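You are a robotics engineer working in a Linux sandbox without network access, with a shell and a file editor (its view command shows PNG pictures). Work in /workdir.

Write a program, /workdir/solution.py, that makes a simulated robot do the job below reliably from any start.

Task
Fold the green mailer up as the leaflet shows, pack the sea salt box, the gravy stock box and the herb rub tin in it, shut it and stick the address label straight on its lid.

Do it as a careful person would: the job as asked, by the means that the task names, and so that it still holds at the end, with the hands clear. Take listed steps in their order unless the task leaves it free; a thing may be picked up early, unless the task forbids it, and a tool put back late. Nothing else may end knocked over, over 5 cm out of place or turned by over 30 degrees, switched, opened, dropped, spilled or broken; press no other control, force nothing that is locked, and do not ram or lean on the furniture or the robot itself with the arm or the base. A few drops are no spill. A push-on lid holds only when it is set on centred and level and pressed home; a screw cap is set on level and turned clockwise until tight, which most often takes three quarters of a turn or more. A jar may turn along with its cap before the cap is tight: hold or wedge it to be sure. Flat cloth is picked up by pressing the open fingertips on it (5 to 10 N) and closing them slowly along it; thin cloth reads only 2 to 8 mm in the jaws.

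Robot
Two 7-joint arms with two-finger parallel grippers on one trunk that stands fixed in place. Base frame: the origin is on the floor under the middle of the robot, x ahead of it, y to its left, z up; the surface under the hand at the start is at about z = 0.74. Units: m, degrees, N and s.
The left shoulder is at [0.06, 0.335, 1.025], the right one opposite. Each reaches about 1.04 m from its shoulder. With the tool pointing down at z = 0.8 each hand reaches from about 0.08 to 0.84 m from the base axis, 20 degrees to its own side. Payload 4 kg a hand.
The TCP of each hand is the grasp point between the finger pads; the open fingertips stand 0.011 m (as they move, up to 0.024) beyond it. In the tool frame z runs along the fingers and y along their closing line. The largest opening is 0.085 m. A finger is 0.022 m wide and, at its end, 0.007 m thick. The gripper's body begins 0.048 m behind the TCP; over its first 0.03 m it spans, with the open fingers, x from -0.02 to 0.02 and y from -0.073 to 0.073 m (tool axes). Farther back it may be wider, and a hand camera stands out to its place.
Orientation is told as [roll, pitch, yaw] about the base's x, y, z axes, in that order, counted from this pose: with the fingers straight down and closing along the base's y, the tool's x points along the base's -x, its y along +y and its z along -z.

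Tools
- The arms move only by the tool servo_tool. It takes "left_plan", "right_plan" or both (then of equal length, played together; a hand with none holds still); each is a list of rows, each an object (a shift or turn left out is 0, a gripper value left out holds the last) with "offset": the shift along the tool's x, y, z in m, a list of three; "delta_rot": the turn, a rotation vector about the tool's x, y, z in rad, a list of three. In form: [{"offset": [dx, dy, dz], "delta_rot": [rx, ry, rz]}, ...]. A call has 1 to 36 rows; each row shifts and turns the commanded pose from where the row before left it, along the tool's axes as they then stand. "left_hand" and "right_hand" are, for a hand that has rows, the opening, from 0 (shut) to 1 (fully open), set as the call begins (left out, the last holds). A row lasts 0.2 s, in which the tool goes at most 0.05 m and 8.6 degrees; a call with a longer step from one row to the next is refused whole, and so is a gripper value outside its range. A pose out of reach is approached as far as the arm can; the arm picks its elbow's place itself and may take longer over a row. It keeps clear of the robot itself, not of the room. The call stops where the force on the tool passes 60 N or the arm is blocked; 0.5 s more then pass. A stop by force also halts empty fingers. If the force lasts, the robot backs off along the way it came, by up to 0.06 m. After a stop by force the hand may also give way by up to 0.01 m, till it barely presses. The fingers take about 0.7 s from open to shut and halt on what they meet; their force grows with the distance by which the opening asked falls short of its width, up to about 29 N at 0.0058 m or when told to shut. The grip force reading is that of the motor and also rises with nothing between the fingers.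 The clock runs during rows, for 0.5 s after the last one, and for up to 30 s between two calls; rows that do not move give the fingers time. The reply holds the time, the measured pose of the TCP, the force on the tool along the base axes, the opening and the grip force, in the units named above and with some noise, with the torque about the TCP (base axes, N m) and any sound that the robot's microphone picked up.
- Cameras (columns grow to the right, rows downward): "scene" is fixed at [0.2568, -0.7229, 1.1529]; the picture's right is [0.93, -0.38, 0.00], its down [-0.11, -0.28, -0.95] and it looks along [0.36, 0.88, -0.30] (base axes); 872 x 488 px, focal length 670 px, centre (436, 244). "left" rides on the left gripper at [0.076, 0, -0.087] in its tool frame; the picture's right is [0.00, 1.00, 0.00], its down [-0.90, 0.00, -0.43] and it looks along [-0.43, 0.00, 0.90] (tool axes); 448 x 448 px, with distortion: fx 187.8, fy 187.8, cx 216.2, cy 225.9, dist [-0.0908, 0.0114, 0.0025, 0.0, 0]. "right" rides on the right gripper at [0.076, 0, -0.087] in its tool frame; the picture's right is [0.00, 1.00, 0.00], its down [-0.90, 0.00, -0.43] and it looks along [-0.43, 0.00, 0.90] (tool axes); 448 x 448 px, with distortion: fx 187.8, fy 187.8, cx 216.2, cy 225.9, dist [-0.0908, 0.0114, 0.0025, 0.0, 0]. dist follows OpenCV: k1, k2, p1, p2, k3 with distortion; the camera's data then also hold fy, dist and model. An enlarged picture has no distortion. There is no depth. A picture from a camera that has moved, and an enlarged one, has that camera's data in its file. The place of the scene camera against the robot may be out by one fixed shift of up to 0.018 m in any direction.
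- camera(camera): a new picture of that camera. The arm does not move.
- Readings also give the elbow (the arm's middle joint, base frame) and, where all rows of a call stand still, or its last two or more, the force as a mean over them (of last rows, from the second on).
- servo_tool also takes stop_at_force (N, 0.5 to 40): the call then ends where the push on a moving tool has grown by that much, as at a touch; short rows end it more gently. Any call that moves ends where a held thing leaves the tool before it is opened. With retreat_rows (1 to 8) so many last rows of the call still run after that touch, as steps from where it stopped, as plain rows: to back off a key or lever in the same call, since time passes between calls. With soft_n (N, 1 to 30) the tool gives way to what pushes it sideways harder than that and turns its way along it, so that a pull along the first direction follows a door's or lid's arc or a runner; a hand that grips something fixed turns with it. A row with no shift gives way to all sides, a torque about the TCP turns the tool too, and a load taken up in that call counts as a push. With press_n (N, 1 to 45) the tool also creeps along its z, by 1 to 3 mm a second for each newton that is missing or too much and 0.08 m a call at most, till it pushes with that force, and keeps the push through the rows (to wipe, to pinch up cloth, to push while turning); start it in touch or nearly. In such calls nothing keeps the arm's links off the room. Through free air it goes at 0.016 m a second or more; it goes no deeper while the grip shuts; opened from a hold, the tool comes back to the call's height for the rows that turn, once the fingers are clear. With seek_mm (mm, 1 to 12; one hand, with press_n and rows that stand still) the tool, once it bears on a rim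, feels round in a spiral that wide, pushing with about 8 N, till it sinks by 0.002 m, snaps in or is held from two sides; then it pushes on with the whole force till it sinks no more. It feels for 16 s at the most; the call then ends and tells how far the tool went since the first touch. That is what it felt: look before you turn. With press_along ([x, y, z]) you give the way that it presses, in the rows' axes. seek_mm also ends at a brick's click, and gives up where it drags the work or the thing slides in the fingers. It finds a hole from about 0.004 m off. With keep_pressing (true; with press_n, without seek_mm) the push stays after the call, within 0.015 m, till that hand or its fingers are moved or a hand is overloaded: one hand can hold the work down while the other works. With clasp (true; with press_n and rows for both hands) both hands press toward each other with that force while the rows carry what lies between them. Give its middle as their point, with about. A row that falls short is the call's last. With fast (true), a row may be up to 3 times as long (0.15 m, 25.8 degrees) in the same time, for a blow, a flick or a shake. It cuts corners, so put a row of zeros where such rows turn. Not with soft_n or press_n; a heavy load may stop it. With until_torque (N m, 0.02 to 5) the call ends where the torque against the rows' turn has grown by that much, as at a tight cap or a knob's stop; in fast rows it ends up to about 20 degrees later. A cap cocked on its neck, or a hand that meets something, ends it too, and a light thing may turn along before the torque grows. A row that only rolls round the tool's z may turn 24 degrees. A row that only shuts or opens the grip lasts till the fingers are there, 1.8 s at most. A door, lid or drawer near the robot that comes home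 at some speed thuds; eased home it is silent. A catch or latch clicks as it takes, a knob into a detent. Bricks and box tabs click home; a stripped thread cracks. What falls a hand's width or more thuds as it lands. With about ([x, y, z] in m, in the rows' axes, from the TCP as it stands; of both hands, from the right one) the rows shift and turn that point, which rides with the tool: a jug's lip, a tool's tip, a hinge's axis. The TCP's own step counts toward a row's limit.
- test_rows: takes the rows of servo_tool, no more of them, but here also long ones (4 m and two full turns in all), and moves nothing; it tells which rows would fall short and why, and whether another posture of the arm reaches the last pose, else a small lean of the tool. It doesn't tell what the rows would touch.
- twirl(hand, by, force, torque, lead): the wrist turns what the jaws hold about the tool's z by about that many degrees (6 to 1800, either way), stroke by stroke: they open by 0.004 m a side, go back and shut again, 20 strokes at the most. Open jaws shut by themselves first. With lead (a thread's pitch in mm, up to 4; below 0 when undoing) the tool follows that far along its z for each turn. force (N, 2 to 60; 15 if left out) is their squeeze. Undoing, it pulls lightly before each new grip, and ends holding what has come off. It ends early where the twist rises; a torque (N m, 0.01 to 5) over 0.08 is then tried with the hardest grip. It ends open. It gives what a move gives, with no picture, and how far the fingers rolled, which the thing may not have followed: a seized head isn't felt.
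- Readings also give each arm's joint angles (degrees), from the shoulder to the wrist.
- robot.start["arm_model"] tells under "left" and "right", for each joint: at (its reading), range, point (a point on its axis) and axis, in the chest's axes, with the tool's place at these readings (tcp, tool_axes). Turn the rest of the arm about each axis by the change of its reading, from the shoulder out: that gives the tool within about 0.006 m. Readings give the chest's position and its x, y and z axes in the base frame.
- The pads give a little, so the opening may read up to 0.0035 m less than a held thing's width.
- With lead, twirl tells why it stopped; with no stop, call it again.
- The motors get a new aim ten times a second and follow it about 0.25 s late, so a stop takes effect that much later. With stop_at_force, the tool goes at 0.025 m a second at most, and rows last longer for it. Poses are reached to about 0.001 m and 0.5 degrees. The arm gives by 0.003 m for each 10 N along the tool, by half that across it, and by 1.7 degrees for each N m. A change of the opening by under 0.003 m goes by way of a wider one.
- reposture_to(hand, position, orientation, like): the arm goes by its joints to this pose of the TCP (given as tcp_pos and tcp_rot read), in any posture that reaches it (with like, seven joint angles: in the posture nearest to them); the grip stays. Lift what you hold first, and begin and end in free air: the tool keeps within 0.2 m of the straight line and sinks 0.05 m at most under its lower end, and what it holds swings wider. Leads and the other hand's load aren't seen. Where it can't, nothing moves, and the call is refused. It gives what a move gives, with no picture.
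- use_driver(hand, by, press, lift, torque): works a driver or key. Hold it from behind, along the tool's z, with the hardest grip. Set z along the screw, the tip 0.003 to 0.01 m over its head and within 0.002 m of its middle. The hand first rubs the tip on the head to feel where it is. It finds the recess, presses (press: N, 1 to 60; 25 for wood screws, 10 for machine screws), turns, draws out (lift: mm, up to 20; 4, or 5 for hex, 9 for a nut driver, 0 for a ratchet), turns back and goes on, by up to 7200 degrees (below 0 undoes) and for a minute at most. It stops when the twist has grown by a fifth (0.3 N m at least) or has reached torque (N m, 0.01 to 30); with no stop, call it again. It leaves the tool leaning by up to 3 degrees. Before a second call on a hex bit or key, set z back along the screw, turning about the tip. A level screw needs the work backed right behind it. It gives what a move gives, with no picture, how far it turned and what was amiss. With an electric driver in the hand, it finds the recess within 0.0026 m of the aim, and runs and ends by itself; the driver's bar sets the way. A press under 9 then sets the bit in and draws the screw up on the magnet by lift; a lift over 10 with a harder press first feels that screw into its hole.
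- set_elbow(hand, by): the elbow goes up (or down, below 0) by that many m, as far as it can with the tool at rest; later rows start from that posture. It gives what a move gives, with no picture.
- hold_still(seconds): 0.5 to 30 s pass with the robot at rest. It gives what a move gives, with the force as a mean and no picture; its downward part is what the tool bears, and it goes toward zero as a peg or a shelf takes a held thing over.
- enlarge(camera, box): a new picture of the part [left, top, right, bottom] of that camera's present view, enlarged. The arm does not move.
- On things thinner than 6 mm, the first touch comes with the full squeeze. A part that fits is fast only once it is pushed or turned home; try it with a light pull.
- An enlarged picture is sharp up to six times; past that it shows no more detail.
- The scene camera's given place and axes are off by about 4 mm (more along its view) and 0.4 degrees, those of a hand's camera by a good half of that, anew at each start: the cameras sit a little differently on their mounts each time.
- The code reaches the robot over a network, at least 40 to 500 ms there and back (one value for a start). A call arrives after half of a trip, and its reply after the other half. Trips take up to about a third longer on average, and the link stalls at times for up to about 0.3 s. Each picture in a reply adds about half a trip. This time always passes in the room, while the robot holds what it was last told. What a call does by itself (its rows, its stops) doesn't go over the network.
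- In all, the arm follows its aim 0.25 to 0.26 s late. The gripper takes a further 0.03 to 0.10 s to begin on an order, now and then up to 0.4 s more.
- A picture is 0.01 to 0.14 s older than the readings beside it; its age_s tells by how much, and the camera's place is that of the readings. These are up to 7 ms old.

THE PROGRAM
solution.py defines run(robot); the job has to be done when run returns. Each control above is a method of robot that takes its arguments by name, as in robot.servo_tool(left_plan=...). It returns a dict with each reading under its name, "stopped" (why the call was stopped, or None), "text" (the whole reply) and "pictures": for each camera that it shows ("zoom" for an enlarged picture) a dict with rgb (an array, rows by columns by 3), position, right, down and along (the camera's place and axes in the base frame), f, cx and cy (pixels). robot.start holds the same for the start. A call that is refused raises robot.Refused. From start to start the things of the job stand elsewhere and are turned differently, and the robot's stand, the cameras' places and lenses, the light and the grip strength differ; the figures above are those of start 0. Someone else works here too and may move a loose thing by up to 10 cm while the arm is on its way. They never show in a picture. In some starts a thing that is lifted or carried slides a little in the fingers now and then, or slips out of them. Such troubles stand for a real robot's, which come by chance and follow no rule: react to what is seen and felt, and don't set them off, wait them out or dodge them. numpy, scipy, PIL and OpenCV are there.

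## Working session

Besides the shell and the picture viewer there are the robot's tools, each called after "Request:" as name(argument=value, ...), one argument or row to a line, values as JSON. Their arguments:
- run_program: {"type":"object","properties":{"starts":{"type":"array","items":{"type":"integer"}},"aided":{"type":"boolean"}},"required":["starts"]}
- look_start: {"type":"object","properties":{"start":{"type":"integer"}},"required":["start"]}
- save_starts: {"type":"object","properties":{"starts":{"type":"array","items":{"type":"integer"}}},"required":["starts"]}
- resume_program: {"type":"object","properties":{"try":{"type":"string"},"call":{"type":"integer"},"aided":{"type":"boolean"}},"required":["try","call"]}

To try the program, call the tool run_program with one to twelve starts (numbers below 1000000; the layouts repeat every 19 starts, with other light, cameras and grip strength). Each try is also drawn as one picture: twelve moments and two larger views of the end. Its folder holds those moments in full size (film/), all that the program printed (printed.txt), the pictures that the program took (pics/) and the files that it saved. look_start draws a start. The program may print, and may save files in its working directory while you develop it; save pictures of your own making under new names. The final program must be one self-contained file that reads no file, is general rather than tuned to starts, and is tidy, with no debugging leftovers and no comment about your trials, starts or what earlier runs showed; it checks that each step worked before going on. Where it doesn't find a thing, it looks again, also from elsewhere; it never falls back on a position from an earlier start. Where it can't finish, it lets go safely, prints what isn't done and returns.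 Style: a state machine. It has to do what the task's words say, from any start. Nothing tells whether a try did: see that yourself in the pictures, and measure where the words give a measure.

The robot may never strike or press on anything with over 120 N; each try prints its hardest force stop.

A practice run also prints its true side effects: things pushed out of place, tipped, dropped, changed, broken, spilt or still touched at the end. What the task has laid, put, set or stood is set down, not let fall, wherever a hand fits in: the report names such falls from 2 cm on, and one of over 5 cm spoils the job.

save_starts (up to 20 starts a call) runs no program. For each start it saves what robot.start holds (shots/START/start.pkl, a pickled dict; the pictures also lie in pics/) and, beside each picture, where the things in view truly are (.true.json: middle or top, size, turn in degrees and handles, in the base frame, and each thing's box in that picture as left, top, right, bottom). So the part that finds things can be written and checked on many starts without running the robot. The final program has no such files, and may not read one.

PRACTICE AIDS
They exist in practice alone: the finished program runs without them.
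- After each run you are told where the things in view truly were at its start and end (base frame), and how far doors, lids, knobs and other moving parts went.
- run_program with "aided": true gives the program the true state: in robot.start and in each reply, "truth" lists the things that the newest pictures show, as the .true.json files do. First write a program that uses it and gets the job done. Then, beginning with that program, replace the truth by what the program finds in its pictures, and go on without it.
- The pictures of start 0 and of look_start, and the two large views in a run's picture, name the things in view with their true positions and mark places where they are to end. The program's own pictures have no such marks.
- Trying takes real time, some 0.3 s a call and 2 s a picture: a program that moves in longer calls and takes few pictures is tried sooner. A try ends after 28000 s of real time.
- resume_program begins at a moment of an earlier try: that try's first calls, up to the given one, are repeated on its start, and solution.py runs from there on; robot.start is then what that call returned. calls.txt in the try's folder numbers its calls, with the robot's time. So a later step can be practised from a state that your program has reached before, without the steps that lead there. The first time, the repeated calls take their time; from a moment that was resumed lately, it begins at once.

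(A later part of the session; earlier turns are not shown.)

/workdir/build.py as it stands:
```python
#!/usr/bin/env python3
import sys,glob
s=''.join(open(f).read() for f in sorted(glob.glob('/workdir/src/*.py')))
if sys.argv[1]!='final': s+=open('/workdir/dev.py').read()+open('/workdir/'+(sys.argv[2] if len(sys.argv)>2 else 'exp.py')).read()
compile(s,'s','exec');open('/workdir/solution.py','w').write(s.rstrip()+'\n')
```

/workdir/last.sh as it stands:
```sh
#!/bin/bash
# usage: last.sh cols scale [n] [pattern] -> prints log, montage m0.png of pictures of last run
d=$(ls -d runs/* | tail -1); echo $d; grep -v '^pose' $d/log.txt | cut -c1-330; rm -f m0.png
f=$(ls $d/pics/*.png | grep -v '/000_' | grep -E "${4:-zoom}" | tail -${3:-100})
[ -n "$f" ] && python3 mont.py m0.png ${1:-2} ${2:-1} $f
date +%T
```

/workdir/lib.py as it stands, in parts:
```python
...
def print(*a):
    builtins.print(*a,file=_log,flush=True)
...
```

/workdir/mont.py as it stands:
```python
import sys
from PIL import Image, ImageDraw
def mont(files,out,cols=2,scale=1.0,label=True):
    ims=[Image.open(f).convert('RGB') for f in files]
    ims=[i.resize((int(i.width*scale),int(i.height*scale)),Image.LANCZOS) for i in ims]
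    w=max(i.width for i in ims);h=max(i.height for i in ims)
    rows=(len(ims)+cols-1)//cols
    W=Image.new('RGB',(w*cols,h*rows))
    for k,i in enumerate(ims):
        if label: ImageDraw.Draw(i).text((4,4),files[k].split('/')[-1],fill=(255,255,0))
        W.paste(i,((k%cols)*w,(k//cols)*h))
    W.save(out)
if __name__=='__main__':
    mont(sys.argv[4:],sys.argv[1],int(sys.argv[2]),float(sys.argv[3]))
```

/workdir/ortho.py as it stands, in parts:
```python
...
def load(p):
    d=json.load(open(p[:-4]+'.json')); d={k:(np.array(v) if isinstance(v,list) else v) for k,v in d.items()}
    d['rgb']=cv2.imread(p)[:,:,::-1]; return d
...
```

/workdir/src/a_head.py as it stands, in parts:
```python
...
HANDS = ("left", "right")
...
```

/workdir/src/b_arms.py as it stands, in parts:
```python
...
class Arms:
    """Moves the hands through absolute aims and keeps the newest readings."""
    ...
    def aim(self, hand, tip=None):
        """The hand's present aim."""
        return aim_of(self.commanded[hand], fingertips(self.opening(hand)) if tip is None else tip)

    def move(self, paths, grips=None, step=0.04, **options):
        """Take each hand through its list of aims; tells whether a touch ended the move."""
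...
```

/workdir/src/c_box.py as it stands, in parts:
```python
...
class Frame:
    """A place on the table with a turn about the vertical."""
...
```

Request:
resume_program(
  try="runs/046_start4",
  call=273,
  aided=true,
)

```text
start 4: the program ran to its end; ended at 493 s after 47 calls; force stops 0; side effects: none; picture: runs/060_start4/film.png
truly, at the start (base frame, m): green mailer middle [0.52, 0.013, 0.741], turned -88.0 degrees; sea salt box middle [0.458, 0.334, 0.749], turned -66.0 degrees; green mailer inside top [0.524, 0.013, 0.743], turned -88.0 degrees; gravy stock box middle [0.584, 0.317, 0.748], turned -162.0 degrees; herb rub tin middle [0.677, 0.42, 0.749], turned -176.0 degrees; address label middle [0.627, -0.317, 0.815], turned -104.0 degrees; green mailer right wall top middle [0.527, -0.162, 0.741], turned to 0.0 degrees (shut 90.0, open 0.0); green mailer right outer wall middle [0.526, -0.122, 0.741], turned to -0.0 degrees (shut 90.0, open 0.0); green mailer right inner wall middle [0.529, -0.201, 0.741], turned to 0.0 degrees (shut 90.0, open 0.0); green mailer right front ear middle [0.431, -0.112, 0.741], turned to -0.0 degrees (shut 90.0, open 0.0); green mailer right back ear middle [0.619, -0.104, 0.741], turned to 0.0 degrees (shut 90.0, open 0.0); label feeder middle [0.663, -0.326, 0.777], turned -104.0 degrees; green mailer front wall middle [0.425, 0.009, 0.741], turned to -0.0 degrees (shut 90.0, open 0.0); green mailer back wall middle [0.616, 0.017, 0.741], turned to -0.0 degrees (shut 90.0, open 0.0); green mailer right lid wing middle [0.714, -0.093, 0.741], turned to 0.0 degrees (shut 90.0, open 0.0); green mailer left inner wall middle [0.511, 0.227, 0.741], turned to 0.0 degrees (shut 90.0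, open 0.0)
truly, at the end (base frame, m): green mailer middle [0.449, -0.006, 0.741], turned -88.0 degrees; sea salt box middle [0.458, 0.334, 0.749], turned -66.0 degrees; gravy stock box middle [0.584, 0.317, 0.748], turned -162.0 degrees; herb rub tin middle [0.677, 0.42, 0.749], turned -176.0 degrees; address label middle [0.453, -0.039, 0.815], turned -90.0 degrees; green mailer lid middle [0.45, -0.006, 0.812], turned to 91.3 degrees (shut 90.0, open 0.0); green mailer right wall top middle [0.452, -0.102, 0.815], turned to 81.1 degrees (shut 90.0, open 0.0); green mailer back wall middle [0.508, -0.005, 0.778], turned to 91.0 degrees (shut 90.0, open 0.0); green mailer tuck flap middle [0.393, -0.008, 0.777], turned to 88.4 degrees (shut 90.0, open 0.0); green mailer front wall middle [0.39, -0.008, 0.778], turned to 89.2 degrees (shut 90.0, open 0.0); green mailer left wall top middle [0.447, 0.089, 0.816], turned to 73.2 degrees (shut 90.0, open 0.0); green mailer right inner wall middle [0.452, -0.098, 0.78], turned to 98.3 degrees (shut 90.0, open 0.0); green mailer right outer wall middle [0.452, -0.105, 0.778], turned to 89.7 degrees (shut 90.0, open 0.0); green mailer right front ear middle [0.419, -0.102, 0.777], turned to 89.5 degrees (shut 90.0, open 0.0); green mailer left inner wall middle [0.447, 0.085, 0.78], turned to 106.0 degrees (shut 90.0, open 0.0); green mailer left outer wall middle [0.447, 0.092, 0.778], turned to 89.8 degrees (shut 90.0, open 0.0)
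truly, parts that move: green mailer right wall top turns from 90 (shut) to 0 (open) degrees: 0 at the start, 0 to 81.1 on the way, 81.1 at the end; green mailer right outer wall turns from 90 (shut) to 0 (open) degrees: -0 at the start, -0 to 89.7 on the way, 89.7 at the end; green mailer right inner wall turns from 90 (shut) to 0 (open) degrees: 0 at the start, 0 to 98.3 on the way, 98.3 at the end; green mailer right front ear turns from 90 (shut) to 0 (open) degrees: -0 at the start, -0 to 89.5 on the way, 89.5 at the end; green mailer right back ear turns from 90 (shut) to 0 (open) degrees: 0 at the start, 0 to 0 on the way, 0 at the end; green mailer front wall turns from 90 (shut) to 0 (open) degrees: -0 at the start, -0 to 89.2 on the way, 89.2 at the end; green mailer back wall turns from 90 (shut) to 0 (open) degrees: -0 at the start, -0 to 91 on the way, 91 at the end; green mailer right lid wing turns from 90 (shut) to 0 (open) degrees: 0 at the start, 0 to 0 on the way, 0 at the end
```

```bash
cd /workdir && ./last.sh 2 0.6 4
```

```text
runs/060_start4
grip 6 True [0. 0. 0.] 0 0 [-1.  1.] F [-0.8 -0.5  0.5] L [ 0.6 -0.3  0. ] 0.0005 91.2 [ 0.  1. 72.] [-562. -279.  177.]
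peeled 8 True [-1. -1.  7.] 0 8 [ 0. 13.] F [-0.2 -0.5  0.8] L [0.4 0.8 0. ] 0.0005 91.2 [ 0.  1. 72.] [-562. -279.  177.]
hanging 10 True [  2. -25.  89.] 3 23 [ 68. 110.] F [ 0.3 -0.4  0.1] L [ 0.5  0.  -0.7] 0.0005 91.2 [ 0.  1. 72.] [-562. -279.  177.]
tilted 12 True [ 1. -5. 72.] 2 35 [ 41. 103.] F [-1.2 -0.5 -0.8] L [-0.  -0.8 -0.1] 0.0005 91.2 [ 0.  1. 72.] [-330.   45.  178.]
q #13 t470 r[52,-36,169] F[-1.2,-0.5,-0.8] o0 [-51,74,-74,132,-13,2,16] L=91
 down 55 16 True [ 7. -4. 33.] 3 36 [ 2. 65.] F [ 0.   0.1 -0.7] L [ 0.5  1.3 -0.1] 0.0005 91.2 [ 0.  1. 72.] [-330.   45.  178.]
 down 30 19 True [ 5. -1. 20.] 0 25 [ 0. 39.] F [0.5 0.3 0.6] L [-1.1 -0.3  0.5] 0.0005 91.2 [ 0.  1. 72.] [-330.   45.  178.]
 down 12 21 True [ 2.  0. 10.] 0 13 [-2. 23.] F [-0.4  0.2  0.3] L [ 0.   0.1 -0.4] 0.0005 91.2 [ 0.  1. 72.] [-330.   45.  178.]
 down 3 23 True [2. 0. 7.] 0 3 [-2. 15.] F [-0.3 -0.4  2.6] L [ 0.3 -0.2  0.3] 0.0005 91.3 [ 0.  1. 72.] [-330.   45.  178.]
held 27 True [3. 0. 7.] -1 2 [ 0. 14.] F [-0.5  1.2  3.4] L [-0.8  0.2  8.9] 0.0005 91.3 [ 0.  1. 72.] [1. 2. 4.]
open 30 True [2. 0. 9.] -1 1 [ 0. 18.] F [ 0.5 -1.2  5.8] L [-0.9 -0.5  8.2] 0.0074 91.3 [ 0.  1. 72.] [1. 2. 4.]
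out 32 True [2. 0. 9.] -1 1 [-1. 18.] F [-2.8  0.5  3. ] L [ 0.6 -0.1  8.5] 0.008 91.3 [ 0.  1. 72.] [1. 2. 4.]
out 34 True [3. 0. 8.] -1 0 [-1. 17.] F [-2.6  0.1  2.6] L [-0.1 -0.2  8.9] 0.0076 91.3 [ 0.  1. 72.] [1. 2. 4.]
out 36 True [4. 0. 7.] -1 1 [-2. 16.] F [-3.8  0.7  3.5] L [ 0.4 -0.7  7. ] 0.0076 91.3 [ 1.  1. 72.] [1. 2. 4.]
out 38 True [4. 0. 7.] -1 1 [-2. 16.] F [-5.  -0.1  3.8] L [-1.2 -0.5  8.3] 0.0076 91.3 [ 1.  1. 72.] [1. 2. 4.]
out 40 True [4. 0. 2.] -1 1 [-2.  6.] F [-1.7  1.1  3. ] L [ 0.3 -1.2  9.5] 0.0079 91.3 [ 1.  1. 72.] [1. 2. 4.]
out 42 True [4. 0. 2.] -1 1 [-2.  5.] F [ 0.5 -0.4  0.3] L [ 0.3 -1.5  8.1] 0.0079 91.3 [ 1.  1. 72.] [1. 2. 4.]
gone 46 True [4. 0. 1.] -1 2 [-2.  4.] F [0.2 0.2 0.6] L [ 0.6  0.4 -0.2] 0.0079 91.3 [ 1.  1. 72.] [-2.  2. 49.]
22:17:37
```

View /workdir/m0.png

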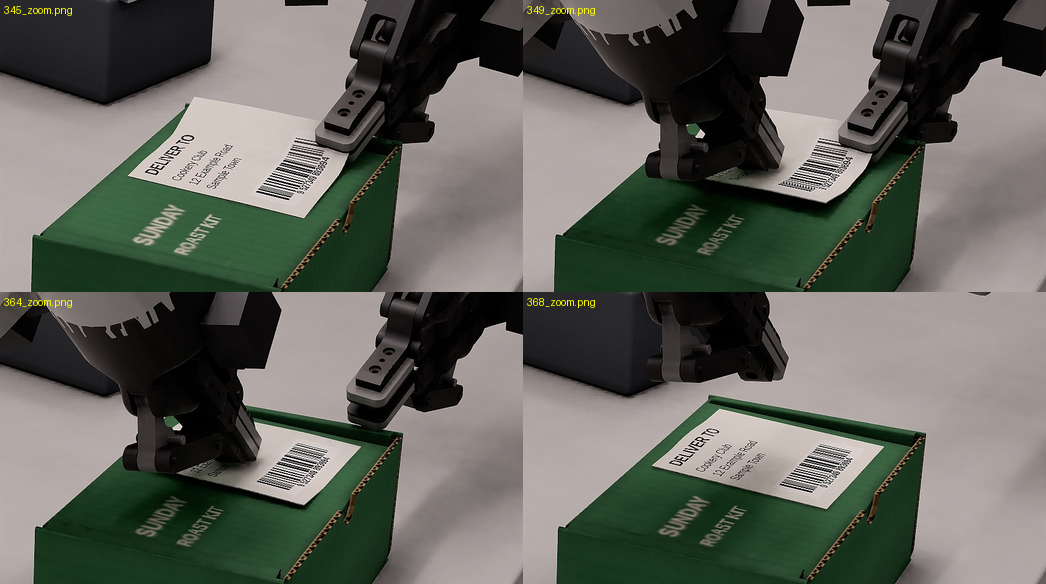

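```bash
cd /workdir && cp exp.py exp_label.py && python3 mont.py m0.png 5 0.7 $(for n in 0 1 2 3 5 6 7 8 9 10 11 13 15 16 17; do echo shots/$n/pics/000_right.png; done) && cat shots/4/pics/000_right.json && cat ortho.py && python3 - <<'EOF'
import pickle
for n in (0,1,2,5,9):
    s=pickle.load(open(f'/workdir/shots/{n}/start.pkl','rb'))
    print(s['left_tcp_pos'],s['right_tcp_pos'],s['right_tcp_rot'],{k:(v if not hasattr(v,'shape') or v.size<6 else v.shape) for k,v in s['pictures']['left'].items()},s['pictures']['scene']['position'])
EOF
```

```text
{"position": [0.4437, -0.1595, 1.1149], "right": [-0.001, 1.0, 0.0002], "down": [0.9025, 0.0008, 0.4305], "along": [0.4305, 0.0007, -0.9025], "f": 187.8, "cx": 216.2, "cy": 225.9, "fy": 187.8, "dist": [-0.0908, 0.0114, 0.0025, 0.0, 0], "model": "radial", "age_s": 0.038}import json,numpy as np,cv2
def load(p):
    d=json.load(open(p[:-4]+'.json')); d={k:(np.array(v) if isinstance(v,list) else v) for k,v in d.items()}
    d['rgb']=cv2.imread(p)[:,:,::-1]; return d
def proj(c,P):
    d=P-c['position']; z=d@c['along']; x=d@c['right']/z; y=d@c['down']/z
    if 'dist' in c:
        k1,k2,p1,p2,k3=c['dist']; r=x*x+y*y; g=1+k1*r+k2*r*r+k3*r**3
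        x,y=x*g+2*p1*x*y+p2*(r+2*x*x), y*g+p1*(r+2*y*y)+2*p2*x*y
    return np.stack([c['f']*x+c['cx'],c.get('fy',c['f'])*y+c['cy']],-1)
def ortho(c,ctr,yaw,z,xr,yr,res):
    a=np.radians(yaw); xs=np.arange(xr[0],xr[1],res); ys=np.arange(yr[1],yr[0],-res)
    X,Y=np.meshgrid(xs,ys)
    P=np.stack([ctr[0]+X*np.cos(a)-Y*np.sin(a),ctr[1]+X*np.sin(a)+Y*np.cos(a),X*0+z],-1)
    uv=proj(c,P).astype(np.float32)
    return cv2.remap(np.ascontiguousarray(c['rgb']),uv[...,0],uv[...,1],cv2.INTER_CUBIC)
[0.4573, 0.4934, 1.0545] [0.3761, -0.0052, 1.0784] [0.0, 0.0, 0.0] {'position': array([0.3812, 0.4942, 1.1419]), 'right': array([ 2.5e-03,  1.0e+00, -7.0e-04]), 'down': array([ 0.9024, -0.0019,  0.4309]), 'along': array([ 0.4309, -0.0016, -0.9024]), 'f': 187.8, 'cx': 216.2, 'cy': 225.9, 'fy': 187.8, 'dist': array([-0.0908,  0.0114,  0.0025,  0.    ,  0.    ]), 'model': 'radial', 'age_s': 0.024, 'rgb': (448, 448, 3)} [ 0.2568 -0.7229  1.1529]
[0.5051, 0.3715, 1.022] [0.5228, -0.1483, 1.0374] [0.0, 0.0, 0.0] {'position': array([0.4285, 0.3715, 1.1097]), 'right': array([-9.e-04,  1.e+00, -3.e-04]), 'down': array([9.029e-01, 9.000e-04, 4.298e-01]), 'along': array([ 4.298e-01,  1.000e-04, -9.029e-01]), 'f': 187.8, 'cx': 216.2, 'cy': 225.9, 'fy': 187.8, 'dist': array([-0.0908,  0.0114,  0.0025,  0.    ,  0.    ]), 'model': 'radial', 'age_s': 0.048, 'rgb': (448, 448, 3)} [0.2562 0.7699 1.2113]
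[0.53, 0.4111, 1.0358] [0.375, -0.0293, 1.0085] [0.0, 0.0, 0.0] {'position': array([0.4551, 0.4105, 1.1233]), 'right': array([6.0e-04, 1.0e+00, 1.2e-03]), 'down': array([ 0.9019, -0.001 ,  0.432 ]), 'along': array([ 4.321e-01,  8.000e-04, -9.019e-01]), 'f': 187.8, 'cx': 216.2, 'cy': 225.9, 'fy': 187.8, 'dist': array([-0.0908,  0.0114,  0.0025,  0.    ,  0.    ]), 'model': 'radial', 'age_s': 0.041, 'rgb': (448, 448, 3)} [0.235  0.9036 1.2356]
[0.5354, 0.5287, 1.0187] [0.376, -0.0092, 1.0307] [0.0, 0.0, 0.0] {'position': array([0.46  , 0.5275, 1.1062]), 'right': array([-9.e-04,  1.e+00, -2.e-04]), 'down': array([9.030e-01, 9.000e-04, 4.296e-01]), 'along': array([ 4.296e-01,  2.000e-04, -9.030e-01]), 'f': 187.8, 'cx': 216.2, 'cy': 225.9, 'fy': 187.8, 'dist': array([-0.0908,  0.0114,  0.0025,  0.    ,  0.    ]), 'model': 'radial', 'age_s': 0.038, 'rgb': (448, 448, 3)} [0.3793 1.0605 1.1624]
[0.4525, 0.3014, 1.0642] [0.3749, -0.0309, 1.0702] [0.0, 0.0, 0.0] {'position': array([0.376 , 0.3019, 1.1514]), 'right': array([ 2.e-04,  1.e+00, -7.e-04]), 'down': array([9.018e-01, 1.000e-04, 4.323e-01]), 'along': array([ 4.323e-01, -6.000e-04, -9.018e-01]), 'f': 187.8, 'cx': 216.2, 'cy': 225.9, 'fy': 187.8, 'dist': array([-0.0908,  0.0114,  0.0025,  0.    ,  0.    ]), 'model': 'radial', 'age_s': 0.031, 'rgb': (448, 448, 3)} [ 0.2531 -0.8486  1.2519]
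```

View /workdir/m0.png

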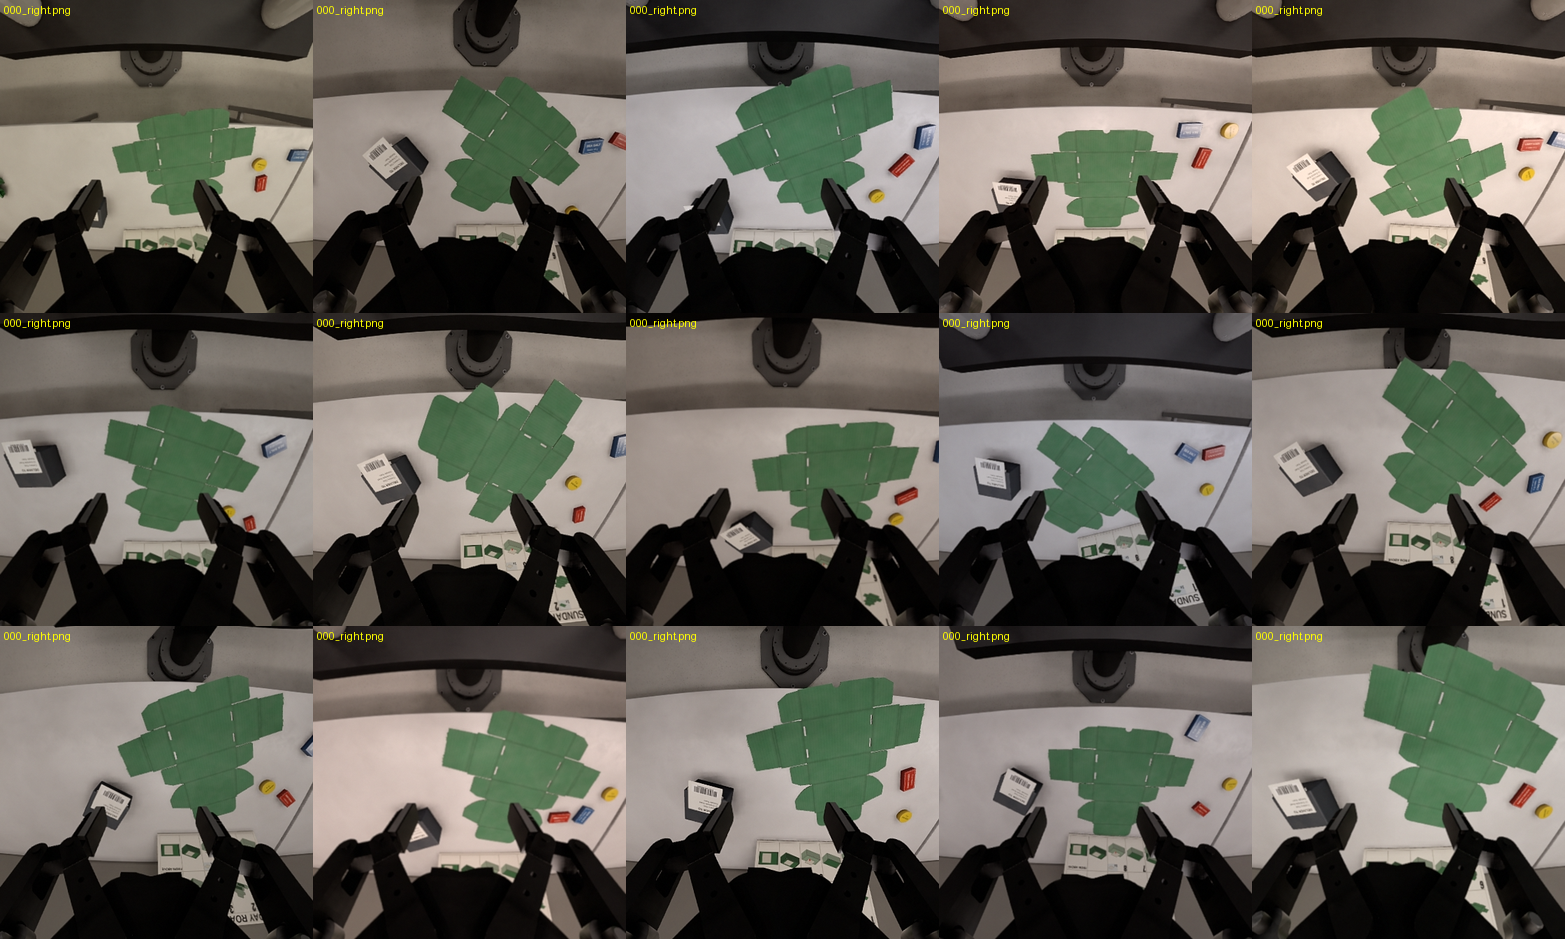

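```bash
cd /workdir && cat > exp.py <<'EOF'
import pickle
def run(robot):
    a=Arms(robot);out=[]
    def shot(tag,cams,zoom=False):
        for c in cams:
            r=robot.camera(camera=c);out.append((tag,c,r['pictures'][c],r.get('truth')))
    W=Frame(0,0,0,0)
    for c,p in robot.start['pictures'].items(): out.append(('s0',c,p,robot.start.get('truth')))
    a.move({'left':[W.aim((.55,.36,1.0),90)],'right':[W.aim((.5,-.02,1.0),90)]},{'left':0,'right':0});shot('s1',HANDS)
    a.move({'left':[W.aim((.55,.28,1.0),0)],'right':[W.aim((.55,-.12,1.0),0)]});shot('s2',HANDS)
    for box in ((130,90,290,250),(270,90,430,250),(130,200,290,360),(270,200,430,360)):
        r=robot.enlarge(camera='right',box=list(box));out.append(('z','right',r['pictures']['zoom'],None))
    pickle.dump(out,open('survey.pkl','wb'))
EOF
./build.py dev
```

```text
(no output)
```

Request:
run_program(
  starts=[0,5,9,17],
  aided=true,
)

```text
start 0: the program ran to its end; ended at 8 s after 10 calls; force stops 0; side effects: none; picture: runs/061_start0/film.png
truly, at the start (base frame, m): green mailer middle [0.474, 0.119, 0.741], turned -81.0 degrees; sea salt box middle [0.483, 0.575, 0.749], turned -89.0 degrees; green mailer inside top [0.478, 0.119, 0.743], turned -81.0 degrees; gravy stock box middle [0.614, 0.458, 0.748], turned 16.0 degrees; herb rub tin middle [0.524, 0.415, 0.749], turned 77.0 degrees; address label middle [0.693, -0.25, 0.815], turned -96.0 degrees; green mailer right front ear middle [0.401, -0.016, 0.741], turned to -0.0 degrees (shut 90.0, open 0.0); green mailer left inner wall middle [0.44, 0.33, 0.741], turned to 0.0 degrees (shut 90.0, open 0.0); green mailer front wall middle [0.38, 0.103, 0.741], turned to -0.0 degrees (shut 90.0, open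 0.0); green mailer right outer wall middle [0.496, -0.015, 0.741], turned to -0.0 degrees (shut 90.0, open 0.0); green mailer right wall top middle [0.502, -0.054, 0.741], turned to 0.0 degrees (shut 90.0, open 0.0); green mailer right inner wall middle [0.508, -0.093, 0.741], turned to 0.0 degrees (shut 90.0, open 0.0); green mailer left wall top middle [0.446, 0.291, 0.741], turned to 0.0 degrees (shut 90.0, open 0.0); green mailer left outer wall middle [0.453, 0.252, 0.741], turned to -0.0 degrees (shut 90.0, open 0.0); green mailer right back ear middle [0.586, 0.014, 0.741], turned to 0.0 degrees (shut 90.0, open 0.0); green mailer left back ear middle [0.548, 0.253, 0.741], turned to 0.0 degrees (shut 90.0, open 0.0)
truly, at the end (base frame, m): green mailer middle [0.474, 0.119, 0.741], turned -81.0 degrees; sea salt box middle [0.483, 0.575, 0.749], turned -89.0 degrees; green mailer inside top [0.478, 0.119, 0.743], turned -81.0 degrees; gravy stock box middle [0.614, 0.458, 0.748], turned 16.0 degrees; herb rub tin middle [0.524, 0.415, 0.749], turned 77.0 degrees; address label middle [0.693, -0.25, 0.815], turned -96.0 degrees; green mailer left back ear middle [0.548, 0.253, 0.741], turned to 0.0 degrees (shut 90.0, open 0.0); green mailer right inner wall middle [0.508, -0.093, 0.741], turned to 0.0 degrees (shut 90.0, open 0.0); green mailer right wall top middle [0.502, -0.054, 0.741], turned to 0.0 degrees (shut 90.0, open 0.0); green mailer left lid wing middle [0.643, 0.261, 0.741], turned to 0.0 degrees (shut 90.0, open 0.0); green mailer left outer wall middle [0.453, 0.252, 0.741], turned to -0.0 degrees (shut 90.0, open 0.0); green mailer left wall top middle [0.446, 0.291, 0.741], turned to 0.0 degrees (shut 90.0, open 0.0); green mailer right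 outer wall middle [0.496, -0.015, 0.741], turned to -0.0 degrees (shut 90.0, open 0.0); green mailer left inner wall middle [0.44, 0.33, 0.741], turned to 0.0 degrees (shut 90.0, open 0.0); green mailer right back ear middle [0.586, 0.014, 0.741], turned to 0.0 degrees (shut 90.0, open 0.0); green mailer back wall middle [0.569, 0.134, 0.741], turned to -0.0 degrees (shut 90.0, open 0.0)
truly, parts that move: green mailer right front ear turns from 90 (shut) to 0 (open) degrees: -0 at the start, -0 to -0 on the way, -0 at the end; green mailer left inner wall turns from 90 (shut) to 0 (open) degrees: 0 at the start, 0 to 0 on the way, 0 at the end; green mailer front wall turns from 90 (shut) to 0 (open) degrees: -0 at the start, -0 to -0 on the way, -0 at the end; green mailer right outer wall turns from 90 (shut) to 0 (open) degrees: -0 at the start, -0 to -0 on the way, -0 at the end; green mailer right wall top turns from 90 (shut) to 0 (open) degrees: 0 at the start, 0 to 0 on the way, 0 at the end; green mailer right inner wall turns from 90 (shut) to 0 (open) degrees: 0 at the start, 0 to 0 on the way, 0 at the end; green mailer left wall top turns from 90 (shut) to 0 (open) degrees: 0 at the start, 0 to 0 on the way, 0 at the end; green mailer left outer wall turns from 90 (shut) to 0 (open) degrees: -0 at the start, -0 to -0 on the way, -0 at the end

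start 5: the program ran to its end; ended at 7 s after 10 calls; force stops 0; side effects: none; picture: runs/061_start5/film.png
truly, at the start (base frame, m): green mailer middle [0.585, 0.111, 0.741], turned 117.0 degrees; sea salt box middle [0.405, 0.52, 0.749], turned 82.0 degrees; green mailer inside top [0.581, 0.11, 0.743], turned 117.0 degrees; gravy stock box middle [0.425, 0.409, 0.748], turned 94.0 degrees; herb rub tin middle [0.538, 0.444, 0.749], turned 37.0 degrees; address label middle [0.494, -0.283, 0.815], turned -63.0 degrees; green mailer tuck flap middle [0.336, -0.016, 0.741], turned to -0.0 degrees (shut 90.0, open 0.0); green mailer lid middle [0.416, 0.025, 0.741], turned to -0.0 degrees (shut 90.0, open 0.0); green mailer left lid wing middle [0.468, -0.077, 0.741], turned to 0.0 degrees (shut 90.0, open 0.0); green mailer right lid wing middle [0.364, 0.127, 0.741], turned to 0.0 degrees (shut 90.0, open 0.0); green mailer back wall middle [0.5, 0.068, 0.741], turned to -0.0 degrees (shut 90.0, open 0.0); green mailer left back ear middle [0.556, -0.04, 0.741], turned to 0.0 degrees (shut 90.0, open 0.0); green mailer right back ear middle [0.446, 0.177, 0.741], turned to 0.0 degrees (shut 90.0, open 0.0); green mailer right inner wall middle [0.487, 0.302, 0.741], turned to 0.0 degrees (shut 90.0, open 0.0); green mailer right wall top middle [0.505, 0.267, 0.741], turned to 0.0 degrees (shut 90.0, open 0.0); label feeder middle [0.527, -0.266, 0.777], turned -63.0 degrees
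truly, at the end (base frame, m): green mailer middle [0.585, 0.111, 0.741], turned 117.0 degrees; sea salt box middle [0.405, 0.52, 0.749], turned 82.0 degrees; green mailer inside top [0.581, 0.11, 0.743], turned 117.0 degrees; gravy stock box middle [0.425, 0.409, 0.748], turned 94.0 degrees; herb rub tin middle [0.538, 0.444, 0.749], turned 37.0 degrees; address label middle [0.494, -0.283, 0.815], turned -63.0 degrees; green mailer right wall top middle [0.505, 0.267, 0.741], turned to 0.0 degrees (shut 90.0, open 0.0); label feeder middle [0.527, -0.266, 0.777], turned -63.0 degrees; green mailer right outer wall middle [0.523, 0.232, 0.741], turned to -0.0 degrees (shut 90.0, open 0.0); green mailer right front ear middle [0.613, 0.262, 0.741], turned to -0.0 degrees (shut 90.0, open 0.0); green mailer right inner wall middle [0.487, 0.302, 0.741], turned to 0.0 degrees (shut 90.0, open 0.0); green mailer left back ear middle [0.556, -0.04, 0.741], turned to 0.0 degrees (shut 90.0, open 0.0); green mailer left lid wing middle [0.468, -0.077, 0.741], turned to 0.0 degrees (shut 90.0, open 0.0); green mailer left wall top middle [0.665, -0.044, 0.741], turned to 0.0 degrees (shut 90.0, open 0.0); green mailer left inner wall middle [0.682, -0.079, 0.741], turned to 0.0 degrees (shut 90.0, open 0.0); green mailer right back ear middle [0.446, 0.177, 0.741], turned to 0.0 degrees (shut 90.0, open 0.0)
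truly, parts that move: green mailer tuck flap turns from 90 (shut) to 0 (open) degrees: -0 at the start, -0 to -0 on the way, -0 at the end; green mailer lid turns from 90 (shut) to 0 (open) degrees: -0 at the start, -0 to -0 on the way, -0 at the end; green mailer left lid wing turns from 90 (shut) to 0 (open) degrees: 0 at the start, 0 to 0 on the way, 0 at the end; green mailer right lid wing turns from 90 (shut) to 0 (open) degrees: 0 at the start, 0 to 0 on the way, 0 at the end; green mailer back wall turns from 90 (shut) to 0 (open) degrees: -0 at the start, -0 to -0 on the way, -0 at the end; green mailer left back ear turns from 90 (shut) to 0 (open) degrees: 0 at the start, 0 to 0 on the way, 0 at the end; green mailer right back ear turns from 90 (shut) to 0 (open) degrees: 0 at the start, 0 to 0 on the way, 0 at the end; green mailer right inner wall turns from 90 (shut) to 0 (open) degrees: 0 at the start, 0 to 0 on the way, 0 at the end

start 9: the program crashed; ended at 2 s after 1 calls; force stops 0; side effects: none; picture: runs/061_start9/film.png
truly, at the start (base frame, m): green mailer middle [0.529, 0.019, 0.741], turned -128.0 degrees; sea salt box middle [0.426, 0.298, 0.749], turned 66.0 degrees; green mailer inside top [0.532, 0.016, 0.743], turned -128.0 degrees; gravy stock box middle [0.422, 0.401, 0.748], turned -75.0 degrees; herb rub tin middle [0.574, 0.435, 0.749], turned -144.0 degrees; address label middle [0.471, -0.339, 0.815], turned -102.0 degrees; green mailer right front ear middle [0.379, -0.018, 0.741], turned to -0.0 degrees (shut 90.0, open 0.0); green mailer right outer wall middle [0.445, -0.087, 0.741], turned to -0.0 degrees (shut 90.0, open 0.0); green mailer right wall top middle [0.42, -0.118, 0.741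], turned to 0.0 degrees (shut 90.0, open 0.0); green mailer right inner wall middle [0.396, -0.149, 0.741], turned to 0.0 degrees (shut 90.0, open 0.0); green mailer front wall middle [0.454, 0.078, 0.741], turned to 0.0 degrees (shut 90.0, open 0.0); green mailer left front ear middle [0.53, 0.173, 0.741], turned to -0.0 degrees (shut 90.0, open 0.0); green mailer right back ear middle [0.527, -0.135, 0.741], turned to 0.0 degrees (shut 90.0, open 0.0); green mailer left wall top middle [0.637, 0.156, 0.741], turned to 0.0 degrees (shut 90.0, open 0.0); green mailer back wall middle [0.604, -0.04, 0.741], turned to -0.0 degrees (shut 90.0, open 0.0); green mailer left outer wall middle [0.612, 0.125, 0.741], turned to -0.0 degrees (shut 90.0, open 0.0)
truly, at the end (base frame, m): green mailer middle [0.529, 0.019, 0.741], turned -128.0 degrees; sea salt box middle [0.426, 0.298, 0.749], turned 66.0 degrees; green mailer inside top [0.532, 0.016, 0.743], turned -128.0 degrees; gravy stock box middle [0.422, 0.401, 0.748], turned -75.0 degrees; herb rub tin middle [0.574, 0.435, 0.749], turned -144.0 degrees; address label middle [0.471, -0.339, 0.815], turned -102.0 degrees; green mailer right outer wall middle [0.445, -0.087, 0.741], turned to -0.0 degrees (shut 90.0, open 0.0); green mailer right front ear middle [0.379, -0.018, 0.741], turned to -0.0 degrees (shut 90.0, open 0.0); green mailer right wall top middle [0.42, -0.118, 0.741], turned to 0.0 degrees (shut 90.0, open 0.0); green mailer front wall middle [0.454, 0.078, 0.741], turned to 0.0 degrees (shut 90.0, open 0.0); green mailer right back ear middle [0.527, -0.135, 0.741], turned to 0.0 degrees (shut 90.0, open 0.0); green mailer right inner wall middle [0.396, -0.149, 0.741], turned to 0.0 degrees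 (shut 90.0, open 0.0); green mailer back wall middle [0.604, -0.04, 0.741], turned to -0.0 degrees (shut 90.0, open 0.0); green mailer left front ear middle [0.53, 0.173, 0.741], turned to -0.0 degrees (shut 90.0, open 0.0); green mailer left inner wall middle [0.661, 0.187, 0.741], turned to 0.0 degrees (shut 90.0, open 0.0); green mailer left outer wall middle [0.612, 0.125, 0.741], turned to -0.0 degrees (shut 90.0, open 0.0)
truly, parts that move: green mailer right front ear turns from 90 (shut) to 0 (open) degrees: -0 at the start, -0 to -0 on the way, -0 at the end; green mailer right outer wall turns from 90 (shut) to 0 (open) degrees: -0 at the start, -0 to -0 on the way, -0 at the end; green mailer right wall top turns from 90 (shut) to 0 (open) degrees: 0 at the start, 0 to 0 on the way, 0 at the end; green mailer right inner wall turns from 90 (shut) to 0 (open) degrees: 0 at the start, 0 to 0 on the way, 0 at the end; green mailer front wall turns from 90 (shut) to 0 (open) degrees: 0 at the start, 0 to 0 on the way, 0 at the end; green mailer left front ear turns from 90 (shut) to 0 (open) degrees: -0 at the start, -0 to -0 on the way, -0 at the end; green mailer right back ear turns from 90 (shut) to 0 (open) degrees: 0 at the start, 0 to 0 on the way, 0 at the end; green mailer left wall top turns from 90 (shut) to 0 (open) degrees: 0 at the start, 0 to 0 on the way, 0 at the end
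Traceback (most recent call last):
  File "solution.py", line 859, in run
    a.move({'left':[W.aim((.55,.36,1.0),90)],'right':[W.aim((.5,-.02,1.0),90)]},{'left':0,'right':0});shot('s1',HANDS)
    ~~~~~~^^^^^^^^^^^^^^^^^^^^^^^^^^^^^^^^^^^^^^^^^^^^^^^^^^^^^^^^^^^^^^^^^^^^^^^^^^^^^^^^^^^^^^^^^^^
  File "solution.py", line 156, in move
    done, touched = self._send(part, grips or {}, options)
                    ~~~~~~~~~~^^^^^^^^^^^^^^^^^^^^^^^^^^^^
  File "solution.py", line 230, in _send
    raise Trouble(f"the {hand} hand could not reach its aim")
<run_path>.Trouble: the left hand could not reach its aim

start 17: the program crashed; ended at 2 s after 1 calls; force stops 0; side effects: none; picture: runs/061_start17/film.png
truly, at the start (base frame, m): green mailer middle [0.431, -0.027, 0.741], turned -106.0 degrees; sea salt box middle [0.462, 0.327, 0.749], turned 31.0 degrees; green mailer inside top [0.435, -0.028, 0.743], turned -106.0 degrees; gravy stock box middle [0.622, 0.177, 0.748], turned 160.0 degrees; herb rub tin middle [0.685, 0.289, 0.749], turned -159.0 degrees; address label middle [0.591, -0.462, 0.815], turned -80.0 degrees; green mailer right back ear middle [0.489, -0.17, 0.741], turned to 0.0 degrees (shut 90.0, open 0.0); green mailer right lid wing middle [0.582, -0.189, 0.741], turned to 0.0 degrees (shut 90.0, open 0.0); green mailer right outer wall middle [0.394, -0.157, 0.741], turned to -0.0 degrees (shut 90.0, open 0.0); green mailer right wall top middle [0.383, -0.195, 0.741], turned to 0.0 degrees (shut 90.0, open 0.0); green mailer right inner wall middle [0.373, -0.233, 0.741], turned to 0.0 degrees (shut 90.0, open 0.0); green mailer back wall middle [0.523, -0.053, 0.741], turned to -0.0 degrees (shut 90.0, open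 0.0); green mailer lid middle [0.614, -0.079, 0.741], turned to -0.0 degrees (shut 90.0, open 0.0); green mailer left inner wall middle [0.49, 0.179, 0.741], turned to 0.0 degrees (shut 90.0, open 0.0); green mailer left wall top middle [0.479, 0.141, 0.741], turned to 0.0 degrees (shut 90.0, open 0.0); green mailer tuck flap middle [0.7, -0.104, 0.741], turned to -0.0 degrees (shut 90.0, open 0.0)
truly, at the end (base frame, m): green mailer middle [0.431, -0.027, 0.741], turned -106.0 degrees; sea salt box middle [0.462, 0.327, 0.749], turned 31.0 degrees; green mailer inside top [0.435, -0.028, 0.743], turned -106.0 degrees; gravy stock box middle [0.622, 0.177, 0.748], turned 160.0 degrees; herb rub tin middle [0.685, 0.289, 0.749], turned -159.0 degrees; green mailer back wall middle [0.523, -0.053, 0.741], turned to -0.0 degrees (shut 90.0, open 0.0); green mailer right back ear middle [0.489, -0.17, 0.741], turned to 0.0 degrees (shut 90.0, open 0.0); green mailer lid middle [0.614, -0.079, 0.741], turned to -0.0 degrees (shut 90.0, open 0.0); green mailer right lid wing middle [0.582, -0.189, 0.741], turned to 0.0 degrees (shut 90.0, open 0.0); green mailer right outer wall middle [0.394, -0.157, 0.741], turned to -0.0 degrees (shut 90.0, open 0.0); green mailer left back ear middle [0.555, 0.064, 0.741], turned to 0.0 degrees (shut 90.0, open 0.0); green mailer right wall top middle [0.383, -0.195, 0.741], turned to 0.0 degrees (shut 90.0, open 0.0); green mailer left inner wall middle [0.49, 0.179, 0.741], turned to 0.0 degrees (shut 90.0, open 0.0); green mailer left lid wing middle [0.645, 0.031, 0.741], turned to 0.0 degrees (shut 90.0, open 0.0); green mailer front wall middle [0.34, -0.001, 0.741], turned to -0.0 degrees (shut 90.0, open 0.0); green mailer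 left outer wall middle [0.468, 0.103, 0.741], turned to -0.0 degrees (shut 90.0, open 0.0)
truly, parts that move: green mailer right back ear turns from 90 (shut) to 0 (open) degrees: 0 at the start, 0 to 0 on the way, 0 at the end; green mailer right lid wing turns from 90 (shut) to 0 (open) degrees: 0 at the start, 0 to 0 on the way, 0 at the end; green mailer right outer wall turns from 90 (shut) to 0 (open) degrees: -0 at the start, -0 to -0 on the way, -0 at the end; green mailer right wall top turns from 90 (shut) to 0 (open) degrees: 0 at the start, 0 to 0 on the way, 0 at the end; green mailer right inner wall turns from 90 (shut) to 0 (open) degrees: 0 at the start, 0 to 0 on the way, 0 at the end; green mailer back wall turns from 90 (shut) to 0 (open) degrees: -0 at the start, -0 to -0 on the way, -0 at the end; green mailer lid turns from 90 (shut) to 0 (open) degrees: -0 at the start, -0 to -0 on the way, -0 at the end; green mailer left inner wall turns from 90 (shut) to 0 (open) degrees: 0 at the start, 0 to 0 on the way, 0 at the end
Traceback (most recent call last):
  File "solution.py", line 859, in run
    a.move({'left':[W.aim((.55,.36,1.0),90)],'right':[W.aim((.5,-.02,1.0),90)]},{'left':0,'right':0});shot('s1',HANDS)
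    ~~~~~~^^^^^^^^^^^^^^^^^^^^^^^^^^^^^^^^^^^^^^^^^^^^^^^^^^^^^^^^^^^^^^^^^^^^^^^^^^^^^^^^^^^^^^^^^^^
  File "solution.py", line 156, in move
    done, touched = self._send(part, grips or {}, options)
                    ~~~~~~~~~~^^^^^^^^^^^^^^^^^^^^^^^^^^^^
  File "solution.py", line 230, in _send
    raise Trouble(f"the {hand} hand could not reach its aim")
<run_path>.Trouble: the left hand could not reach its aim
```

```bash
cd /workdir; for d in $(ls -d runs/* | tail -4); do echo $d $(stat -c '%y' $d/solution.py $d/survey.pkl $d/film.png | cut -c12-19); done; python3 mont.py m0.png 4 0.85 $(ls runs/06[23]*/pics/*.png | grep -v 000_ )
```

```text
runs/061_start0 22:22:17 22:22:34 00:00:00
runs/061_start17 22:22:16 00:00:00
runs/061_start5 22:22:16 22:22:32 00:00:00
runs/061_start9 22:22:16 00:00:00stat: cannot statx 'runs/061_start17/survey.pkl': No such file or directory
stat: cannot statx 'runs/061_start9/survey.pkl': No such file or directory
ls: cannot access 'runs/06[23]*/pics/*.png': No such file or directory
Traceback (most recent call last):
  File "/workdir/mont.py", line 14, in <module>
    mont(sys.argv[4:],sys.argv[1],int(sys.argv[2]),float(sys.argv[3]))
    ~~~~^^^^^^^^^^^^^^^^^^^^^^^^^^^^^^^^^^^^^^^^^^^^^^^^^^^^^^^^^^^^^^
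  File "/workdir/mont.py", line 6, in mont
    w=max(i.width for i in ims);h=max(i.height for i in ims)
ValueError: max() iterable argument is empty
```

View /workdir/m0.png

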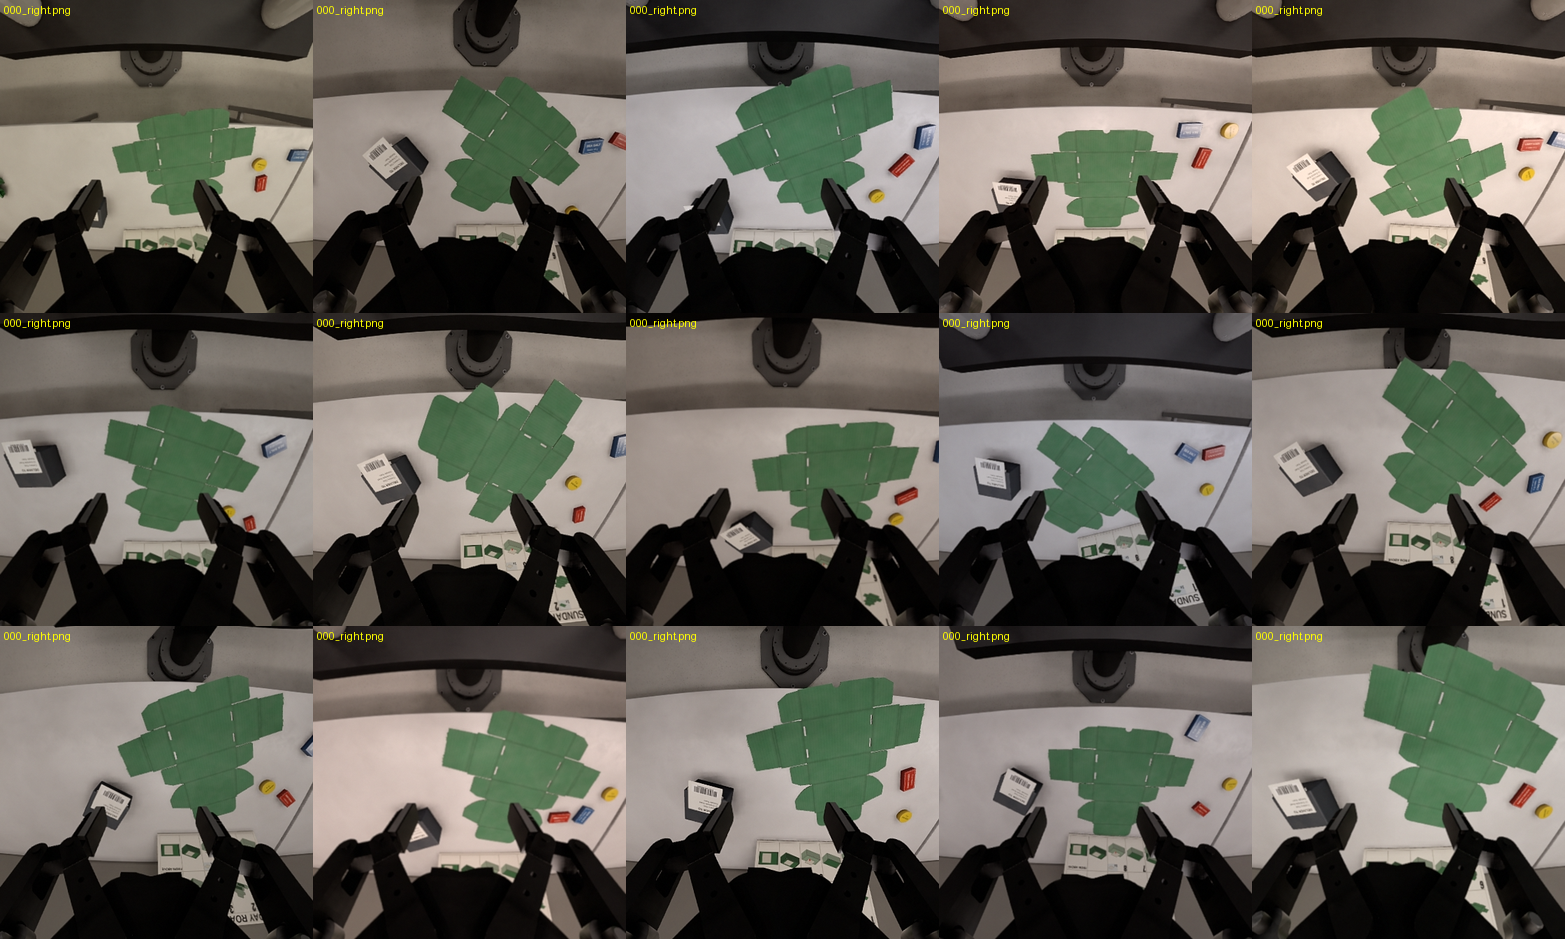

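```bash
cd /workdir; python3 - <<'EOF'
import pickle,numpy as np
for n in range(19):
    s=pickle.load(open(f'/workdir/shots/{n}/start.pkl','rb'))
    print(n,s['left_tcp_pos'],np.round(s['left_joint angles']).astype(int).tolist(),s['right_tcp_pos'],np.round(s['right_joint angles']).astype(int).tolist(),s['chest position'][2])
print(s['arm_model']['left']['range'],s['arm_model']['right']['range'])
print(s.keys())
EOF
cat runs/061_start9/calls.txt; python3 mont.py m0.png 4 0.85 $(ls runs/061_start5/pics/*.png | grep -v 000_ )
```

```text
0 [0.4573, 0.4934, 1.0545] [-1, 18, 30, 86, -9, 79, -148] [0.3761, -0.0052, 1.0784] [46, 20, 1, 77, 0, 84, 135] 1.0248
1 [0.5051, 0.3715, 1.022] [-48, 45, -84, 84, 45, 90, 146] [0.5228, -0.1483, 1.0374] [1, 31, -35, 73, 17, 82, 145] 1.0248
2 [0.53, 0.4111, 1.0358] [28, 34, 68, 80, -31, 86, -142] [0.375, -0.0293, 1.0085] [41, 19, -4, 90, 1, 71, 135] 1.0249
3 [0.5296, 0.4514, 0.9967] [20, 34, 59, 83, -29, 79, -140] [0.3759, -0.0162, 1.0452] [43, 19, -2, 83, 1, 78, 135] 1.0246
4 [0.4474, 0.3742, 1.059] [45, 19, 71, 93, -18, 81, -152] [0.5194, -0.1594, 1.0274] [-1, 30, -37, 76, 18, 80, 145] 1.0248
5 [0.5354, 0.5287, 1.0187] [0, 33, 41, 73, -21, 82, -141] [0.376, -0.0092, 1.0307] [42, 20, -4, 84, 1, 75, 133] 1.0247
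6 [0.5382, 0.3213, 1.0009] [-26, 32, -44, 81, 22, 76, 160] [0.4516, -0.0866, 1.035] [12, 24, -30, 81, 12, 78, 138] 1.0248
7 [0.5218, 0.4021, 1.0017] [30, 34, 65, 86, -31, 80, -143] [0.4482, -0.1028, 1.038] [10, 23, -31, 82, 12, 78, 139] 1.0248
8 [0.5354, 0.5285, 0.9853] [0, 34, 41, 78, -22, 76, -139] [0.4554, -0.0618, 1.0011] [20, 27, -21, 82, 10, 73, 138] 1.0249
9 [0.4525, 0.3014, 1.0642] [-45, 28, -75, 88, 27, 85, 148] [0.3749, -0.0309, 1.0702] [41, 17, -3, 82, 1, 81, 136] 1.0247
10 [0.4582, 0.2928, 1.0658] [133, -45, 79, 90, 44, 98, 129] [0.4508, -0.0905, 1.0335] [14, 24, -26, 82, 11, 77, 139] 1.0248
11 [0.4866, 0.2418, 1.0022] [-11, 23, -32, 90, 13, 71, 156] [0.5077, -0.1943, 1.0532] [-12, 29, -49, 76, 22, 84, 145] 1.0248
12 [0.5452, 0.3658, 1.0115] [31, 35, 63, 81, -31, 83, -148] [0.3751, -0.0287, 1.0067] [38, 20, -7, 90, 2, 70, 134] 1.025
13 [0.4918, 0.4643, 1.0366] [19, 27, 58, 84, -23, 81, -141] [0.3745, -0.0352, 1.0181] [38, 18, -7, 90, 2, 72, 135] 1.0248
14 [0.4805, 0.4028, 1.0558] [23, 19, 46, 86, -14, 80, -156] [0.4525, -0.0817, 1.071] [19, 23, -21, 75, 8, 84, 141] 1.0247
15 [0.4839, 0.4003, 1.073] [33, 24, 65, 84, -22, 86, -148] [0.5313, -0.1141, 1.0269] [8, 33, -31, 69, 17, 82, 143] 1.0249
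16 [0.5156, 0.3571, 1.0277] [28, 25, 48, 85, -19, 78, -158] [0.4487, -0.0994, 1.0801] [13, 22, -27, 76, 10, 85, 141] 1.0247
17 [0.4765, 0.2611, 1.0264] [-32, 29, -64, 89, 27, 79, 145] [0.5074, -0.1946, 0.977] [-13, 33, -48, 86, 25, 72, 141] 1.0248
18 [0.5345, 0.3272, 0.9894] [-37, 42, -70, 83, 40, 82, 146] [0.4505, -0.0917, 1.0574] [17, 22, -22, 78, 8, 81, 141] 1.0247
[[-175.0, 175.0], [-126.0, 126.0], [-175.0, 175.0], [2.0, 145.0], [-175.0, 175.0], [-117.0, 117.0], [-175.0, 175.0]] [[-175.0, 175.0], [-126.0, 126.0], [-175.0, 175.0], [2.0, 145.0], [-175.0, 175.0], [-117.0, 117.0], [-175.0, 175.0]]
dict_keys(['stopped', 'text', 'clock', 'left_tcp_pos', 'left_tcp_rot', 'left_wrist_force', 'left_ft_torque', 'left_opening', 'left_finger_force', 'left_joint angles', 'left_elbow', 'right_tcp_pos', 'right_tcp_rot', 'right_wrist_force', 'right_ft_torque', 'right_opening', 'right_finger_force', 'right_joint angles', 'right_elbow', 'chest position', 'chest axes', 'pictures', 'arm_model'])
1 2.4 s servo_tool
```

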